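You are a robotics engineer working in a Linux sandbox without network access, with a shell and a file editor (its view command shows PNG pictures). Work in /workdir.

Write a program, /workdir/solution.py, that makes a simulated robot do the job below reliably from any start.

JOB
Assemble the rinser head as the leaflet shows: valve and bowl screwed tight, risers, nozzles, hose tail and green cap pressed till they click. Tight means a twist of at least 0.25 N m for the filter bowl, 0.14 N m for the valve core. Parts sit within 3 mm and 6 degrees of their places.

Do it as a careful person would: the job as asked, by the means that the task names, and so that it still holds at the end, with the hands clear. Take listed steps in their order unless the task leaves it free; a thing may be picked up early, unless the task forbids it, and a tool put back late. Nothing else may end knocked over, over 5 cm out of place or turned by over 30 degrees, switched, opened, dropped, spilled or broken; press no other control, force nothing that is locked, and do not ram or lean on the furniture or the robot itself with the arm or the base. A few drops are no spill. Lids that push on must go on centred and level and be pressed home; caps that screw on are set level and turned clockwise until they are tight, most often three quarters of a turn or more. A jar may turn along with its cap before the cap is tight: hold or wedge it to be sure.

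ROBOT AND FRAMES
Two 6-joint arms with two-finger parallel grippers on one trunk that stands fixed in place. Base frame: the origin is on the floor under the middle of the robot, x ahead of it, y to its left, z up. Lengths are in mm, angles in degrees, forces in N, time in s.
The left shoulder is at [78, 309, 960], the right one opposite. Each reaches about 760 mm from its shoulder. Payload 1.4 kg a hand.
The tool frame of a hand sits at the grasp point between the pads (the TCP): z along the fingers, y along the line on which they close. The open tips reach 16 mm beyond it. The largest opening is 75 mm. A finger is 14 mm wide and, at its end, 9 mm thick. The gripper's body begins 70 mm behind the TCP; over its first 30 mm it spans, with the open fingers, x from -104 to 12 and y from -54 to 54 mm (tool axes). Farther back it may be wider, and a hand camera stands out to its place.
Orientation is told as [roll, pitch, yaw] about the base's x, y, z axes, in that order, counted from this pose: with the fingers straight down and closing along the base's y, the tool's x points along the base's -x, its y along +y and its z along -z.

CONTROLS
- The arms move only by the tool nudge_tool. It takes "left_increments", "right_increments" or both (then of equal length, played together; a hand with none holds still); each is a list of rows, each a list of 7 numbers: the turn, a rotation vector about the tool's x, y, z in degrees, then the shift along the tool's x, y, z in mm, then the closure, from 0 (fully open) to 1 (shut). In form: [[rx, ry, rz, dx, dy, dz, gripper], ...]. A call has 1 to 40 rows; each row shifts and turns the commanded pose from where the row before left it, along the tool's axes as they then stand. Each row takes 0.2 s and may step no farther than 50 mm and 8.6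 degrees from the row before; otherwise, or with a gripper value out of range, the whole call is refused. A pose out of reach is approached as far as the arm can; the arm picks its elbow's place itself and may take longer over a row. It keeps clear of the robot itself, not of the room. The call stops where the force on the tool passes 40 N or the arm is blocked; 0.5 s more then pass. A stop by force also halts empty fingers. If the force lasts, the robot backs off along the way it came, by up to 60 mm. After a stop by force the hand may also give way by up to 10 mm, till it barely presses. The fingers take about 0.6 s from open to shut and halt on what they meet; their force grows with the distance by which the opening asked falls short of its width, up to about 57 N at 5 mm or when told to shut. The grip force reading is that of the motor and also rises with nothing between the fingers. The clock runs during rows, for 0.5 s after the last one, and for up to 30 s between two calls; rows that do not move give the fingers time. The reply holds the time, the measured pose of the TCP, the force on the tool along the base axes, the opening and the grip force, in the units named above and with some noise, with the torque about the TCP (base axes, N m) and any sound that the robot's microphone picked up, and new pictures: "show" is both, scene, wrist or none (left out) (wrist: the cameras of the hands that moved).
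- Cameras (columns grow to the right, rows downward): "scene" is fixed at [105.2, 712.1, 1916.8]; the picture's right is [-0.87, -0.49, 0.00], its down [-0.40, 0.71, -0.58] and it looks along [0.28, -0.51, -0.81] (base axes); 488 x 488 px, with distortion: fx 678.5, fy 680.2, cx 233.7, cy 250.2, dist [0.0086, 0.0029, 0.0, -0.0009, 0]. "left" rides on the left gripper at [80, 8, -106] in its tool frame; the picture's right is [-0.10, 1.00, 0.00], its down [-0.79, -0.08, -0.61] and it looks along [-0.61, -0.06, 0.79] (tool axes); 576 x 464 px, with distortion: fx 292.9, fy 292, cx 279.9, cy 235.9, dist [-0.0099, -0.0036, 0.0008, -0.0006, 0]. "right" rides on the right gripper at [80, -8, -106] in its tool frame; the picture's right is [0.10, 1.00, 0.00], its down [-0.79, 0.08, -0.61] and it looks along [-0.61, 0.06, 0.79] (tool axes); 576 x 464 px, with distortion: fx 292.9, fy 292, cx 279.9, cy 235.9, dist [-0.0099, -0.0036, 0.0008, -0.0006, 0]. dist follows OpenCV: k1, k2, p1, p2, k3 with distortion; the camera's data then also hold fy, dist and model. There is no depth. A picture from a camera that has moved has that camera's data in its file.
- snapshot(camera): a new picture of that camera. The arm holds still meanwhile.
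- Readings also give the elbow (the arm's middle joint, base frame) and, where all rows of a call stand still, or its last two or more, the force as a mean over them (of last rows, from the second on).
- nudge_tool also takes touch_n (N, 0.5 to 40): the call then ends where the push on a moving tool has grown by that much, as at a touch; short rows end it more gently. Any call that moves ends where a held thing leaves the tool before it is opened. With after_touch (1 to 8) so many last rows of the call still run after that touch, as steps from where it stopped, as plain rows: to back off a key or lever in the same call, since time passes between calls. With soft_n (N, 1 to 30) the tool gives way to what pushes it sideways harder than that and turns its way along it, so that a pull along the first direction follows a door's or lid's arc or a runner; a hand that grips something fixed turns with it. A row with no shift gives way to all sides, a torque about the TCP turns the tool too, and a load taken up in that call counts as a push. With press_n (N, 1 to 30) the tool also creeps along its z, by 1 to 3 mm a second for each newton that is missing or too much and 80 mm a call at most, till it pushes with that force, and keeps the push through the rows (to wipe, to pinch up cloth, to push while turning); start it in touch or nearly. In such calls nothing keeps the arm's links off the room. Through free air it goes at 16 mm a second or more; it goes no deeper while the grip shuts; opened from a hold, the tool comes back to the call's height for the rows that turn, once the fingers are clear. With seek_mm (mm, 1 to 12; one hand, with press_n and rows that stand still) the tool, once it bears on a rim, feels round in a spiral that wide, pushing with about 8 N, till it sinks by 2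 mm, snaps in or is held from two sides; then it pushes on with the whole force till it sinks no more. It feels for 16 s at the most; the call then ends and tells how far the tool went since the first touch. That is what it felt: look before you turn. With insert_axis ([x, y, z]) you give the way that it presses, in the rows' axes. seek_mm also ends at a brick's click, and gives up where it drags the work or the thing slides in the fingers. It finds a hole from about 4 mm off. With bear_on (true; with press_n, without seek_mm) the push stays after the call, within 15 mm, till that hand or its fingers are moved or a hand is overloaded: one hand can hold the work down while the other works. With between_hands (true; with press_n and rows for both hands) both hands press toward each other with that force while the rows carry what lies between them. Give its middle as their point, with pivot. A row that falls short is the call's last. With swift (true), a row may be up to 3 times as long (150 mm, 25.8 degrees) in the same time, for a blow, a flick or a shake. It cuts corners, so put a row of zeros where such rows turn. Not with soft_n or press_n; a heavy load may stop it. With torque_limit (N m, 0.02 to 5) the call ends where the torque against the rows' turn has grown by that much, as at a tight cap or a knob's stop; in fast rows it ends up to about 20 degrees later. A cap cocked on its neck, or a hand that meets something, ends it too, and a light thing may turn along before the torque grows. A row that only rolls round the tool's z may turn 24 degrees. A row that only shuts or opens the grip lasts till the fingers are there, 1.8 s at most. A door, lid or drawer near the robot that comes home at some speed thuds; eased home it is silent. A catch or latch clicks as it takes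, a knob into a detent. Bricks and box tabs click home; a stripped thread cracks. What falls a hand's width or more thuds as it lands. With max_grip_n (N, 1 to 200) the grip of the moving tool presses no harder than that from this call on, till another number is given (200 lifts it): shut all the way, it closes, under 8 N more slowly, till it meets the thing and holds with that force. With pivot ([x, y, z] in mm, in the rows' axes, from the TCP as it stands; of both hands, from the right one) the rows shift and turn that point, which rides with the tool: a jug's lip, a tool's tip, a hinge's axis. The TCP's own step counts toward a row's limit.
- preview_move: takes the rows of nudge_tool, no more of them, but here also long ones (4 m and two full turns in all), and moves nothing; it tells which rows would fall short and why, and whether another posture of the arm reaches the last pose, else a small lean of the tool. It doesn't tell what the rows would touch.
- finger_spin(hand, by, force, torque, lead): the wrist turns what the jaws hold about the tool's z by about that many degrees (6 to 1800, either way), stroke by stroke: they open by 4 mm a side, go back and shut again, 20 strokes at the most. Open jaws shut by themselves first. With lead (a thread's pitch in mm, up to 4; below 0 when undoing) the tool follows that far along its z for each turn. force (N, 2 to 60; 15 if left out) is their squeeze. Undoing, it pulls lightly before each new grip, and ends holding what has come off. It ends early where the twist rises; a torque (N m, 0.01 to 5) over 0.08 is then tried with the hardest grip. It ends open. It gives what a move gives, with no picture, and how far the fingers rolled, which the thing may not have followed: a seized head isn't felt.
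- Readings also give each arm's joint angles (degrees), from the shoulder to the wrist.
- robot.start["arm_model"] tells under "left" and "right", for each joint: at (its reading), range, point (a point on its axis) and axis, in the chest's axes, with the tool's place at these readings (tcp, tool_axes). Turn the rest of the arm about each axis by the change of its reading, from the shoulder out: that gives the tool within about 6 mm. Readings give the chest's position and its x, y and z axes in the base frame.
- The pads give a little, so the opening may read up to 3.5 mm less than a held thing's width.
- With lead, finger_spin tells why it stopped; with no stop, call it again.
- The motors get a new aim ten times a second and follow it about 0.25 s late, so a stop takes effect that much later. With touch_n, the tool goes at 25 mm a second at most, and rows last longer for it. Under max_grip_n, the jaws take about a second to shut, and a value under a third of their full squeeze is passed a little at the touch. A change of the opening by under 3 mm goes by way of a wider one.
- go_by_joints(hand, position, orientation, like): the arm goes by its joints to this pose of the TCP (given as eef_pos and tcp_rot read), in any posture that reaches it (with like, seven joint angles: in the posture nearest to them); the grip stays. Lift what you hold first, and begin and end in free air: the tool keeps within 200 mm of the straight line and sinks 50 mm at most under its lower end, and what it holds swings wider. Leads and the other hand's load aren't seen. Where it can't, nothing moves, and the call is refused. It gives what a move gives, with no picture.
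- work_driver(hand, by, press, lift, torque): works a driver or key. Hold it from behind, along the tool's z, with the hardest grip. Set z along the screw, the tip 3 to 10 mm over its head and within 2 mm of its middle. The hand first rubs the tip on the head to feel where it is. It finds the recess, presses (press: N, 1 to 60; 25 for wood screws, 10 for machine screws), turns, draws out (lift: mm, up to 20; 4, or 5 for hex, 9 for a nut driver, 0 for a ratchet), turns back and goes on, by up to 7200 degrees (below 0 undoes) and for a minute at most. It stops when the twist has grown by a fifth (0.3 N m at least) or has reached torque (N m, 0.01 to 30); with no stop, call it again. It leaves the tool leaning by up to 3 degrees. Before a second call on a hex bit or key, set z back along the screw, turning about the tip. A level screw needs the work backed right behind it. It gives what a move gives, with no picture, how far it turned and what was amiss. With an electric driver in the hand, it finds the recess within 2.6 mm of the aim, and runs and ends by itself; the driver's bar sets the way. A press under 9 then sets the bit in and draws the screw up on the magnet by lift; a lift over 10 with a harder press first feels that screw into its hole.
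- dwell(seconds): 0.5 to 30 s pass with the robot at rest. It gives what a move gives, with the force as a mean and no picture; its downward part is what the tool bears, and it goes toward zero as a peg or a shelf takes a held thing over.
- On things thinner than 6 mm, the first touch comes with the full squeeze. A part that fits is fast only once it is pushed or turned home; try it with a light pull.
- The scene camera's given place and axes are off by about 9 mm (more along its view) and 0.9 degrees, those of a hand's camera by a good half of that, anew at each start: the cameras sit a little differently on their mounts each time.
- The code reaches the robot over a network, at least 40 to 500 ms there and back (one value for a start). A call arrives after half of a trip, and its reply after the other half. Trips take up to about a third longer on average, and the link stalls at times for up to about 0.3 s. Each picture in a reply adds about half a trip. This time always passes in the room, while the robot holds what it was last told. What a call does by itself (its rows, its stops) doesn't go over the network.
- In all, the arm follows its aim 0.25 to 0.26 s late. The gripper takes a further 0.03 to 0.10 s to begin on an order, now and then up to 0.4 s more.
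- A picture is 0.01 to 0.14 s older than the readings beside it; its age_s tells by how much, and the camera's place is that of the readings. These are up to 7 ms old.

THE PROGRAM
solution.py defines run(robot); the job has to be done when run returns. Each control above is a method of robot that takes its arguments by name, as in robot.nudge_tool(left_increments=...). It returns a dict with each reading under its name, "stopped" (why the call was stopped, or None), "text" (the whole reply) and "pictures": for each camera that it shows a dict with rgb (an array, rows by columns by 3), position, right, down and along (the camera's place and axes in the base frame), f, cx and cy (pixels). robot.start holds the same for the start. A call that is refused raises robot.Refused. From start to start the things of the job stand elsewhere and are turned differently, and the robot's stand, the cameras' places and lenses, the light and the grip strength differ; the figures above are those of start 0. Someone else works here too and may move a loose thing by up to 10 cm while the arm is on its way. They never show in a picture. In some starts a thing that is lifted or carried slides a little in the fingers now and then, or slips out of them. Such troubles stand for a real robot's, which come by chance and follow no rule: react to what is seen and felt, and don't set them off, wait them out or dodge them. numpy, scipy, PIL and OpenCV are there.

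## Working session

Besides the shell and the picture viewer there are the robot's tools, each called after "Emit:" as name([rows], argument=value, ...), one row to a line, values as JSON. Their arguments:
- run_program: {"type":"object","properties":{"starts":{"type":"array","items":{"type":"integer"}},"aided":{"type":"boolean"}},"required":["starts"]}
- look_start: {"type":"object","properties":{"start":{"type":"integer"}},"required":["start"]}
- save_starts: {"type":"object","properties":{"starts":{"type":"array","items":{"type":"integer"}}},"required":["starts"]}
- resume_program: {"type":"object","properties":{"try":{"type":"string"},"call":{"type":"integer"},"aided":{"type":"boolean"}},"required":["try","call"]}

Start 0 reads:
time_s: 0.0
left_eef_pos: [282.2, 431.3, 964.0]
left_tcp_rot: [0.3, 0.2, 0.2]
left_ft_force: [-0.4, -0.4, -0.9]
left_wrist_torque: [-0.03, -0.02, -0.02]
left_finger_gap: 75.0
left_finger_force: 0.0
left_joint angles: [-26.2, 5.5, 0.0, 102.5, 72.0, 90.3, -26.0]
left_elbow: [101.1, 319.2, 1223.0]
right_eef_pos: [276.5, -186.4, 1021.2]
right_tcp_rot: [0.6, -0.2, 0.1]
right_ft_force: [0.9, -0.2, -0.3]
right_wrist_torque: [0.01, -0.04, -0.01]
right_finger_gap: 74.8
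right_finger_force: 0.1
right_joint angles: [23.3, 2.8, 0.0, 92.3, 84.4, 89.5, 23.1]
right_elbow: [88.8, -287.7, 1223.2]
chest position: [0.1, -0.0, 960.0]
chest axes: [[1.0, -0.0002, 0.0], [0.0002, 1.0, 0.0], [0.0, 0.0, 1.0]]
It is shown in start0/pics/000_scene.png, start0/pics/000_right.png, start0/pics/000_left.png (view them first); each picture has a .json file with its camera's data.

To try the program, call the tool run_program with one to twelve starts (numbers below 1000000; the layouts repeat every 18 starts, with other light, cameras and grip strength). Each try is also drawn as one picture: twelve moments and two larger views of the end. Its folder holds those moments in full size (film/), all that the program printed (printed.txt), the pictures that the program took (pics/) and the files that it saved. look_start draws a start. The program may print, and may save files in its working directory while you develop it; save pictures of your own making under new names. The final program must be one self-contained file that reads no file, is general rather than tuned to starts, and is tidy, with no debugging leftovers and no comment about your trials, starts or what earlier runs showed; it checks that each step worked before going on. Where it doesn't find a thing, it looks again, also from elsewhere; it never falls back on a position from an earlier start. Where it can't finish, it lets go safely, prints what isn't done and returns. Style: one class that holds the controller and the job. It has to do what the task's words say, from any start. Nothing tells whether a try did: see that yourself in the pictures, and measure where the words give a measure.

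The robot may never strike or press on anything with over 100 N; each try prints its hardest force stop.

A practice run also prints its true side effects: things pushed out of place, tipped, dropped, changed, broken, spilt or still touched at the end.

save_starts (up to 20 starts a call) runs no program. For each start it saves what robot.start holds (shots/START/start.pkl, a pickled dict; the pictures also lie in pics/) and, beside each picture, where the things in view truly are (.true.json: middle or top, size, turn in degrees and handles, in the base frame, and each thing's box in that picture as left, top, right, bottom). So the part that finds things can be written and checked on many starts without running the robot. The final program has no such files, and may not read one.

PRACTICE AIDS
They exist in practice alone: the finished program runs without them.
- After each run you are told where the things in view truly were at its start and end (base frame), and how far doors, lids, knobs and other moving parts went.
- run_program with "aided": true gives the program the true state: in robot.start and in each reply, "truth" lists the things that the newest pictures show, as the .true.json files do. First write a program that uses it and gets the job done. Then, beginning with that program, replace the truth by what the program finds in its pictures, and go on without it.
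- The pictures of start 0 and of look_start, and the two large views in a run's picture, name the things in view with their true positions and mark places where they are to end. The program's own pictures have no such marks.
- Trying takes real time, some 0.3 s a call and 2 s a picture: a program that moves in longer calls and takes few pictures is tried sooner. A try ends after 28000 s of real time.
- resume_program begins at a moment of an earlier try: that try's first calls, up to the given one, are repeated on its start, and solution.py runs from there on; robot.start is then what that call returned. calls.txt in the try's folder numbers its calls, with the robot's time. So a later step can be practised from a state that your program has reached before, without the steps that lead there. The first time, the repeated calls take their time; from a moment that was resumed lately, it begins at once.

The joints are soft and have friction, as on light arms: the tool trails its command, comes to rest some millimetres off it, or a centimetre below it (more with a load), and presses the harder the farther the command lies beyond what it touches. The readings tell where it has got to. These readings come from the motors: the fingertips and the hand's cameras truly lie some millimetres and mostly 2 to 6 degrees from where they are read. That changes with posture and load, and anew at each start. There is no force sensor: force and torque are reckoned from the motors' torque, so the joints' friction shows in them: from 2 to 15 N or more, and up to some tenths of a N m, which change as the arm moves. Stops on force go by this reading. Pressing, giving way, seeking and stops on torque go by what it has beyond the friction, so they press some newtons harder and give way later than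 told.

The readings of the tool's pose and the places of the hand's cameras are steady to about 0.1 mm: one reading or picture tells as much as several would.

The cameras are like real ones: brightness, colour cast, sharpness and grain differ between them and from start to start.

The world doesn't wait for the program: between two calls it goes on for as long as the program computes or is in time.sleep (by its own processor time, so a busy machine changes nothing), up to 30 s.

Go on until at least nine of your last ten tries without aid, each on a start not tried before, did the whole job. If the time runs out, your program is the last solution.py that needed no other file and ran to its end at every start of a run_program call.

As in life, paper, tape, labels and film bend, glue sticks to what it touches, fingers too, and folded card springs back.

```bash
cd /workdir; ls -laR . | head -60; nproc; free -g; python3 -c "import numpy, scipy, cv2, PIL; print(numpy.__version__, scipy.__version__, cv2.__version__, PIL.__version__)"; python3 --version
```

```text
.:
total 16
drwxr-xr-x  4 agent agent 4096 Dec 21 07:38 .
drwxr-xr-x 22 root  root  4096 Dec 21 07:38 ..
drwxr-xr-x  2 agent agent 4096 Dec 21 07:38 pics
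drwxr-xr-x  3 agent agent 4096 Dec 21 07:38 start0

./pics:
total 8
drwxr-xr-x 2 agent agent 4096 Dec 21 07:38 .
drwxr-xr-x 4 agent agent 4096 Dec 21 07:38 ..

./start0:
total 12
drwxr-xr-x 3 agent agent 4096 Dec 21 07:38 .
drwxr-xr-x 4 agent agent 4096 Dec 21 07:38 ..
drwxr-xr-x 2 agent agent 4096 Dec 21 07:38 pics

./start0/pics:
total 1048
drwxr-xr-x 2 agent agent   4096 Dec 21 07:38 .
drwxr-xr-x 3 agent agent   4096 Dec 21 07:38 ..
-rw-r--r-- 1 agent agent    276 Jan  1  1970 000_left.json
-rw-r--r-- 1 agent agent 329034 Jan  1  1970 000_left.png
-rw-r--r-- 1 agent agent    277 Jan  1  1970 000_right.json
-rw-r--r-- 1 agent agent 356888 Jan  1  1970 000_right.png
-rw-r--r-- 1 agent agent    271 Jan  1  1970 000_scene.json
-rw-r--r-- 1 agent agent 360254 Jan  1  1970 000_scene.png
2
               total        used        free      shared  buff/cache   available
Mem:               3           0           3           0           0           3
Swap:              0           0           0
2.3.5 1.16.1 4.12.0 12.3.0
Python 3.13.15
```

View /workdir/start0/pics/000_scene.png

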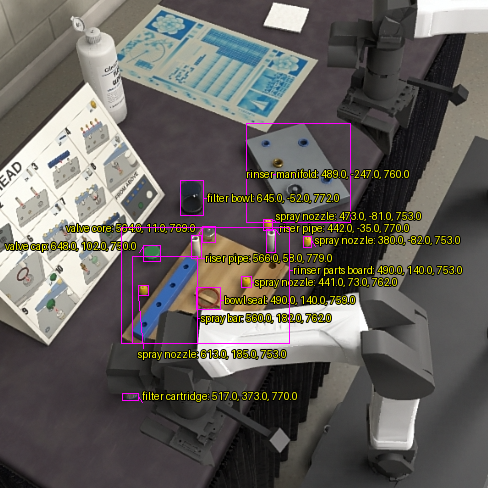

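View /workdir/start0/pics/000_right.png

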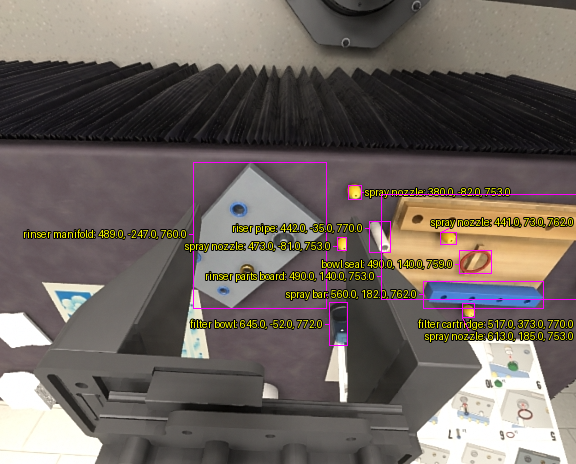

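View /workdir/start0/pics/000_left.png

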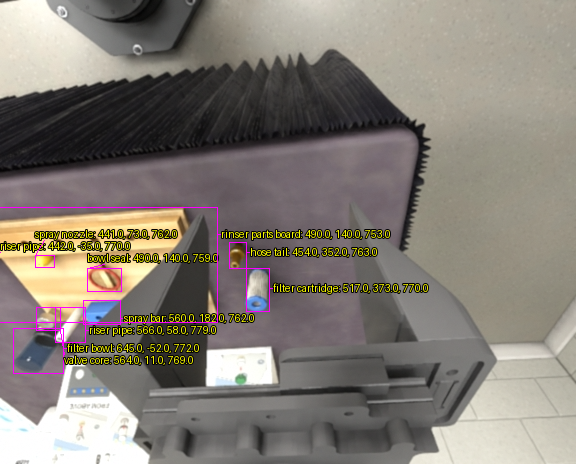

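Emit:
save_starts(starts=[0,1,2,3,4,5,6,7,8,9,10,11,12,13,14,15,16,17])

```text
shots/0: start.pkl, pics/000_scene.true.json, pics/000_right.true.json, pics/000_left.true.json
shots/1: start.pkl, pics/000_scene.true.json, pics/000_right.true.json, pics/000_left.true.json
shots/2: start.pkl, pics/000_scene.true.json, pics/000_right.true.json, pics/000_left.true.json
shots/3: start.pkl, pics/000_scene.true.json, pics/000_right.true.json, pics/000_left.true.json
shots/4: start.pkl, pics/000_scene.true.json, pics/000_right.true.json, pics/000_left.true.json
shots/5: start.pkl, pics/000_scene.true.json, pics/000_right.true.json, pics/000_left.true.json
shots/6: start.pkl, pics/000_scene.true.json, pics/000_right.true.json, pics/000_left.true.json
shots/7: start.pkl, pics/000_scene.true.json, pics/000_right.true.json, pics/000_left.true.json
shots/8: start.pkl, pics/000_scene.true.json, pics/000_right.true.json, pics/000_left.true.json
shots/9: start.pkl, pics/000_scene.true.json, pics/000_right.true.json, pics/000_left.true.json
shots/10: start.pkl, pics/000_scene.true.json, pics/000_right.true.json, pics/000_left.true.json
shots/11: start.pkl, pics/000_scene.true.json, pics/000_right.true.json, pics/000_left.true.json
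shots/12: start.pkl, pics/000_scene.true.json, pics/000_right.true.json, pics/000_left.true.json
shots/13: start.pkl, pics/000_scene.true.json, pics/000_right.true.json, pics/000_left.true.json
shots/14: start.pkl, pics/000_scene.true.json, pics/000_right.true.json, pics/000_left.true.json
shots/15: start.pkl, pics/000_scene.true.json, pics/000_right.true.json, pics/000_left.true.json
shots/16: start.pkl, pics/000_scene.true.json, pics/000_right.true.json, pics/000_left.true.json
shots/17: start.pkl, pics/000_scene.true.json, pics/000_right.true.json, pics/000_left.true.json
```

```bash
cd /workdir; cat start0/pics/*.json; ls -R shots | head -40
```

```text
{"position": [203.6, 438.1, 1071.3], "right": [0.0938, 0.9956, 0.0059], "down": [0.7893, -0.0779, 0.609], "along": [0.6067, -0.0525, -0.7932], "f": 292.9, "cx": 279.9, "cy": 235.9, "fy": 292.0, "dist": [-0.0099, -0.0036, 0.0008, -0.0006, 0], "model": "radial", "age_s": 0.041}{"position": [196.4, -196.6, 1126.7], "right": [-0.1004, 0.9948, 0.0121], "down": [0.7848, 0.0718, 0.6155], "along": [0.6115, 0.0712, -0.7881], "f": 292.9, "cx": 279.9, "cy": 235.9, "fy": 292.0, "dist": [-0.0099, -0.0036, 0.0008, -0.0006, 0], "model": "radial", "age_s": 0.027}{"position": [105.2, 712.1, 1916.8], "right": [-0.8741, -0.4857, 0.0], "down": [-0.3954, 0.7116, -0.5807], "along": [0.282, -0.5076, -0.8141], "f": 678.5, "cx": 233.7, "cy": 250.2, "fy": 680.2, "dist": [0.0086, 0.0029, 0.0, -0.0009, 0], "model": "radial", "age_s": 0.101}shots:
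0
1
10
11
12
13
14
15
16
17
2
3
4
5
6
7
8
9

shots/0:
pics
start.pkl

shots/0/pics:
000_left.json
000_left.png
000_left.true.json
000_right.json
000_right.png
000_right.true.json
000_scene.json
000_scene.png
000_scene.true.json

shots/1:
pics
start.pkl

shots/1/pics:
```

```bash
cd /workdir; cat shots/0/pics/000_scene.true.json; echo; cat shots/0/pics/000_left.true.json; echo; python3 -c "
import pickle
d=pickle.load(open('shots/0/start.pkl','rb'))
for k,v in d.items():
    if k=='pictures':
        for c,p in v.items(): print(c,{a:(b.shape if hasattr(b,'shape') else b) for a,b in p.items()})
    else: print(k,':',v)
"
```

```text
{"time_s": 0.0, "things": [{"name": "rinser manifold", "centre": [489.0, -247.0, 760.0], "size": [240.0, 150.0, 40.0], "yaw": 141.0, "tilt": 0, "foot_top_z": [740.0, 780.0], "box": [246, 123, 350, 222]}, {"name": "bowl seal", "centre": [490.0, 140.0, 759.0], "size": [48.0, 48.0, 4.0], "yaw": -90.0, "tilt": 0, "foot_top_z": [757.0, 761.0], "box": [196, 287, 220, 309]}, {"name": "filter cartridge", "centre": [517.0, 373.0, 770.0], "size": [30.0, 30.0, 60.0], "yaw": 96.0, "tilt": 0, "foot_top_z": [740.0, 800.0], "box": [122, 393, 138, 400]}, {"name": "spray bar", "centre": [560.0, 182.0, 762.0], "size": [196.0, 26.0, 26.0], "yaw": -90.0, "tilt": 0, "foot_top_z": [749.0, 775.0], "box": [132, 256, 197, 343]}, {"name": "filter bowl", "centre": [645.0, -52.0, 772.0], "size": [49.0, 49.0, 64.0], "yaw": 45.0, "tilt": 0, "foot_top_z": [740.0, 804.0], "box": [180, 180, 203, 215]}, {"name": "hose tail", "centre": [454.0, 352.0, 763.0], "size": [20.0, 20.0, 46.0], "yaw": 88.0, "tilt": 0, "foot_top_z": [740.0, 786.0]}, {"name": "valve core", "centre": [564.0, 11.0, 769.0], "size": [25.0, 25.0, 40.0], "yaw": 35.0, "tilt": 0, "foot_top_z": [749.0, 789.0], "box":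 [202, 226, 215, 242]}, {"name": "valve cap", "centre": [648.0, 102.0, 750.0], "size": [34.0, 34.0, 21.0], "yaw": 176.0, "tilt": 0, "foot_top_z": [740.0, 761.0], "box": [143, 245, 160, 261]}, {"name": "riser pipe", "centre": [566.0, 58.0, 779.0], "size": [16.0, 16.0, 60.0], "yaw": -80.0, "tilt": 0, "foot_top_z": [749.0, 809.0], "box": [191, 235, 201, 258]}, {"name": "riser pipe", "centre": [442.0, -35.0, 770.0], "size": [16.0, 16.0, 60.0], "yaw": -158.0, "tilt": 0, "foot_top_z": [740.0, 800.0], "box": [266, 229, 275, 252]}, {"name": "spray nozzle", "centre": [441.0, 73.0, 762.0], "size": [18.0, 18.0, 25.0], "yaw": -9.0, "tilt": 0, "foot_top_z": [749.0, 774.0], "box": [241, 276, 251, 287]}, {"name": "spray nozzle", "centre": [613.0, 185.0, 753.0], "size": [18.0, 18.0, 25.0], "yaw": -125.0, "tilt": 0, "foot_top_z": [740.0, 765.0], "box": [138, 285, 148, 295]}, {"name": "spray nozzle", "centre": [473.0, -81.0, 753.0], "size": [18.0, 18.0, 25.0], "yaw": -157.0, "tilt": 0, "foot_top_z": [740.0, 765.0], "box": [263, 219, 272, 230]}, {"name": "spray nozzle", "centre": [380.0, -82.0, 753.0], "size": [18.0, 18.0, 25.0], "yaw": -130.0, "tilt": 0, "foot_top_z": [740.0, 765.0], "box": [303, 236, 311, 247]}, {"name": "rinser parts board", "centre": [490.0, 140.0, 753.0], "size": [300.0, 210.0, 26.0], "yaw": -90.0, "tilt": 0, "foot_top_z": [740.0, 766.0], "box": [121, 227, 289, 343]}]}
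{"time_s": 0.0, "things": [{"name": "rinser manifold", "centre": [489.0, -247.0, 760.0], "size": [240.0, 150.0, 40.0], "yaw": 141.0, "tilt": 0, "foot_top_z": [740.0, 780.0]}, {"name": "bowl seal", "centre": [490.0, 140.0, 759.0], "size": [48.0, 48.0, 4.0], "yaw": -90.0, "tilt": 0, "foot_top_z": [757.0, 761.0], "box": [87, 268, 121, 291]}, {"name": "filter cartridge", "centre": [517.0, 373.0, 770.0], "size": [30.0, 30.0, 60.0], "yaw": 96.0, "tilt": 0, "foot_top_z": [740.0, 800.0], "box": [246, 268, 269, 311]}, {"name": "spray bar", "centre": [560.0, 182.0, 762.0], "size": [196.0, 26.0, 26.0], "yaw": -90.0, "tilt": 0, "foot_top_z": [749.0, 775.0], "box": [83, 300, 120, 324]}, {"name": "filter bowl", "centre": [645.0, -52.0, 772.0], "size": [49.0, 49.0, 64.0], "yaw": 45.0, "tilt": 0, "foot_top_z": [740.0, 804.0], "box": [13, 328, 63, 373]}, {"name": "hose tail", "centre": [454.0, 352.0, 763.0], "size": [20.0, 20.0, 46.0], "yaw": 88.0, "tilt": 0, "foot_top_z": [740.0, 786.0], "box": [229, 242, 246, 268]}, {"name": "valve core", "centre": [564.0, 11.0, 769.0], "size": [25.0, 25.0, 40.0], "yaw": 35.0, "tilt": 0, "foot_top_z": [749.0, 789.0], "box": [36, 307, 60, 330]}, {"name": "valve cap", "centre": [648.0, 102.0, 750.0], "size": [34.0, 34.0, 21.0], "yaw": 176.0, "tilt": 0, "foot_top_z": [740.0, 761.0]}, {"name": "riser pipe", "centre": [566.0, 58.0, 779.0], "size": [16.0, 16.0, 60.0], "yaw": -80.0, "tilt": 0, "foot_top_z": [749.0, 809.0], "box": [55, 307, 85, 342]}, {"name": "riser pipe", "centre": [442.0, -35.0, 770.0], "size": [16.0, 16.0, 60.0], "yaw": -158.0, "tilt": 0, "foot_top_z": [740.0, 800.0], "box": [-25, 251, -6, 274]}, {"name": "spray nozzle", "centre": [441.0, 73.0, 762.0], "size": [18.0, 18.0, 25.0], "yaw": -9.0, "tilt": 0, "foot_top_z": [749.0, 774.0], "box":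 [35, 255, 54, 267]}, {"name": "spray nozzle", "centre": [613.0, 185.0, 753.0], "size": [18.0, 18.0, 25.0], "yaw": -125.0, "tilt": 0, "foot_top_z": [740.0, 765.0]}, {"name": "spray nozzle", "centre": [473.0, -81.0, 753.0], "size": [18.0, 18.0, 25.0], "yaw": -157.0, "tilt": 0, "foot_top_z": [740.0, 765.0]}, {"name": "spray nozzle", "centre": [380.0, -82.0, 753.0], "size": [18.0, 18.0, 25.0], "yaw": -130.0, "tilt": 0, "foot_top_z": [740.0, 765.0]}, {"name": "rinser parts board", "centre": [490.0, 140.0, 753.0], "size": [300.0, 210.0, 26.0], "yaw": -90.0, "tilt": 0, "foot_top_z": [740.0, 766.0], "box": [-25, 207, 217, 322]}]}
stopped : None
text : time_s: 0.0
left_eef_pos: [282.2, 431.3, 964.0]
left_tcp_rot: [0.3, 0.2, 0.2]
left_ft_force: [-0.4, -0.4, -0.9]
left_wrist_torque: [-0.03, -0.02, -0.02]
left_finger_gap: 75.0
left_finger_force: 0.0
left_joint angles: [-26.2, 5.5, 0.0, 102.5, 72.0, 90.3, -26.0]
left_elbow: [101.1, 319.2, 1223.0]
right_eef_pos: [276.5, -186.4, 1021.2]
right_tcp_rot: [0.6, -0.2, 0.1]
right_ft_force: [0.9, -0.2, -0.3]
right_wrist_torque: [0.01, -0.04, -0.01]
right_finger_gap: 74.8
right_finger_force: 0.1
right_joint angles: [23.3, 2.8, 0.0, 92.3, 84.4, 89.5, 23.1]
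right_elbow: [88.8, -287.7, 1223.2]
chest position: [0.1, -0.0, 960.0]
chest axes: [[1.0, -0.0002, 0.0], [0.0002, 1.0, 0.0], [0.0, 0.0, 1.0]]
time_s : 0.0
left_eef_pos : [282.2, 431.3, 964.0]
left_tcp_rot : [0.3, 0.2, 0.2]
left_ft_force : [-0.4, -0.4, -0.9]
left_wrist_torque : [-0.03, -0.02, -0.02]
left_finger_gap : 75.0
left_finger_force : 0.0
left_joint angles : [-26.2, 5.5, 0.0, 102.5, 72.0, 90.3, -26.0]
left_elbow : [101.1, 319.2, 1223.0]
right_eef_pos : [276.5, -186.4, 1021.2]
right_tcp_rot : [0.6, -0.2, 0.1]
right_ft_force : [0.9, -0.2, -0.3]
right_wrist_torque : [0.01, -0.04, -0.01]
right_finger_gap : 74.8
right_finger_force : 0.1
right_joint angles : [23.3, 2.8, 0.0, 92.3, 84.4, 89.5, 23.1]
right_elbow : [88.8, -287.7, 1223.2]
chest position : [0.1, -0.0, 960.0]
chest axes : [[1.0, -0.0002, 0.0], [0.0002, 1.0, 0.0], [0.0, 0.0, 1.0]]
scene {'position': (3,), 'right': (3,), 'down': (3,), 'along': (3,), 'f': 678.5, 'cx': 233.7, 'cy': 250.2, 'fy': 680.2, 'dist': (5,), 'model': 'radial', 'age_s': 0.101, 'rgb': (488, 488, 3)}
right {'position': (3,), 'right': (3,), 'down': (3,), 'along': (3,), 'f': 292.9, 'cx': 279.9, 'cy': 235.9, 'fy': 292.0, 'dist': (5,), 'model': 'radial', 'age_s': 0.027, 'rgb': (464, 576, 3)}
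left {'position': (3,), 'right': (3,), 'down': (3,), 'along': (3,), 'f': 292.9, 'cx': 279.9, 'cy': 235.9, 'fy': 292.0, 'dist': (5,), 'model': 'radial', 'age_s': 0.041, 'rgb': (464, 576, 3)}
arm_model : {'left': {'at': [-26.18, 5.5, 0.0, 102.5, 72.04, 90.34, -25.95], 'range': [[-148.0, 173.0], [-88.0, 118.0], [0.0, 0.0], [2.0, 175.0], [-88.0, 88.0], [2.0, 178.0], [-118.0, 118.0]], 'point': [[60.0, 300.0, -40.9], [78.0, 308.8, 0.0], [78.0, 308.8, 0.0], [100.6, 320.0, 262.8], [326.4, 430.9, 244.2], [361.8, 448.3, 170.2], [326.2, 431.1, 134.9]], 'axis': [[0.0, 0.0, -1.0], [-0.4411, 0.8974, 0.0], [0.0, 0.0, 0.0], [-0.4411, 0.8974, 0.0], [-0.4411, 0.8974, 0.0], [0.8975, 0.4411, -0.0006], [0.0032, -0.0051, 1.0]], 'slides': [False, False, False, False, False, False, False], 'tcp': [281.8, 431.6, 4.0], 'tool_axes': [[-1.0, -0.0039, 0.0032], [-0.0038, 1.0, 0.0051], [-0.0032, 0.0051, -1.0]]}, 'right': {'at': [23.29, 2.83, 0.0, 92.31, 84.42, 89.5, 23.13], 'range': [[-148.0, 173.0], [-88.0, 118.0], [0.0, 0.0], [2.0, 175.0], [-88.0, 88.0], [2.0, 178.0], [-118.0, 118.0]], 'point': [[60.0, -300.0, -40.9], [78.4, -292.1, 0.0], [78.4, -292.1, 0.0], [90.3, -286.9, 263.7], [319.4, -188.3, 301.5], [356.2, -172.5, 227.8], [320.1, -187.7, 192.2]], 'axis': [[0.0, 0.0, 1.0], [-0.3953, 0.9185, 0.0], [0.0, 0.0, 0.0], [-0.3953, 0.9185, 0.0], [-0.3953, 0.9185, 0.0], [-0.9185, -0.3953, -0.0078], [0.0037, 0.0112, -0.9999]], 'slides': [False, False, False, False, False, False, False], 'tcp': [276.6, -186.4, 61.1], 'tool_axes': [[-1.0, -0.0027, -0.0037], [-0.0027, 0.9999, 0.0112], [0.0037, 0.0112, -0.9999]]}}
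```

```bash
cd /workdir; mkdir -p v; python3 -c "
from PIL import Image
im=Image.open('shots/0/pics/000_scene.png'); print(im.size)
im.resize((1464,1464),Image.LANCZOS).save('v/s0.png')
"
```

```text
(488, 488)
```

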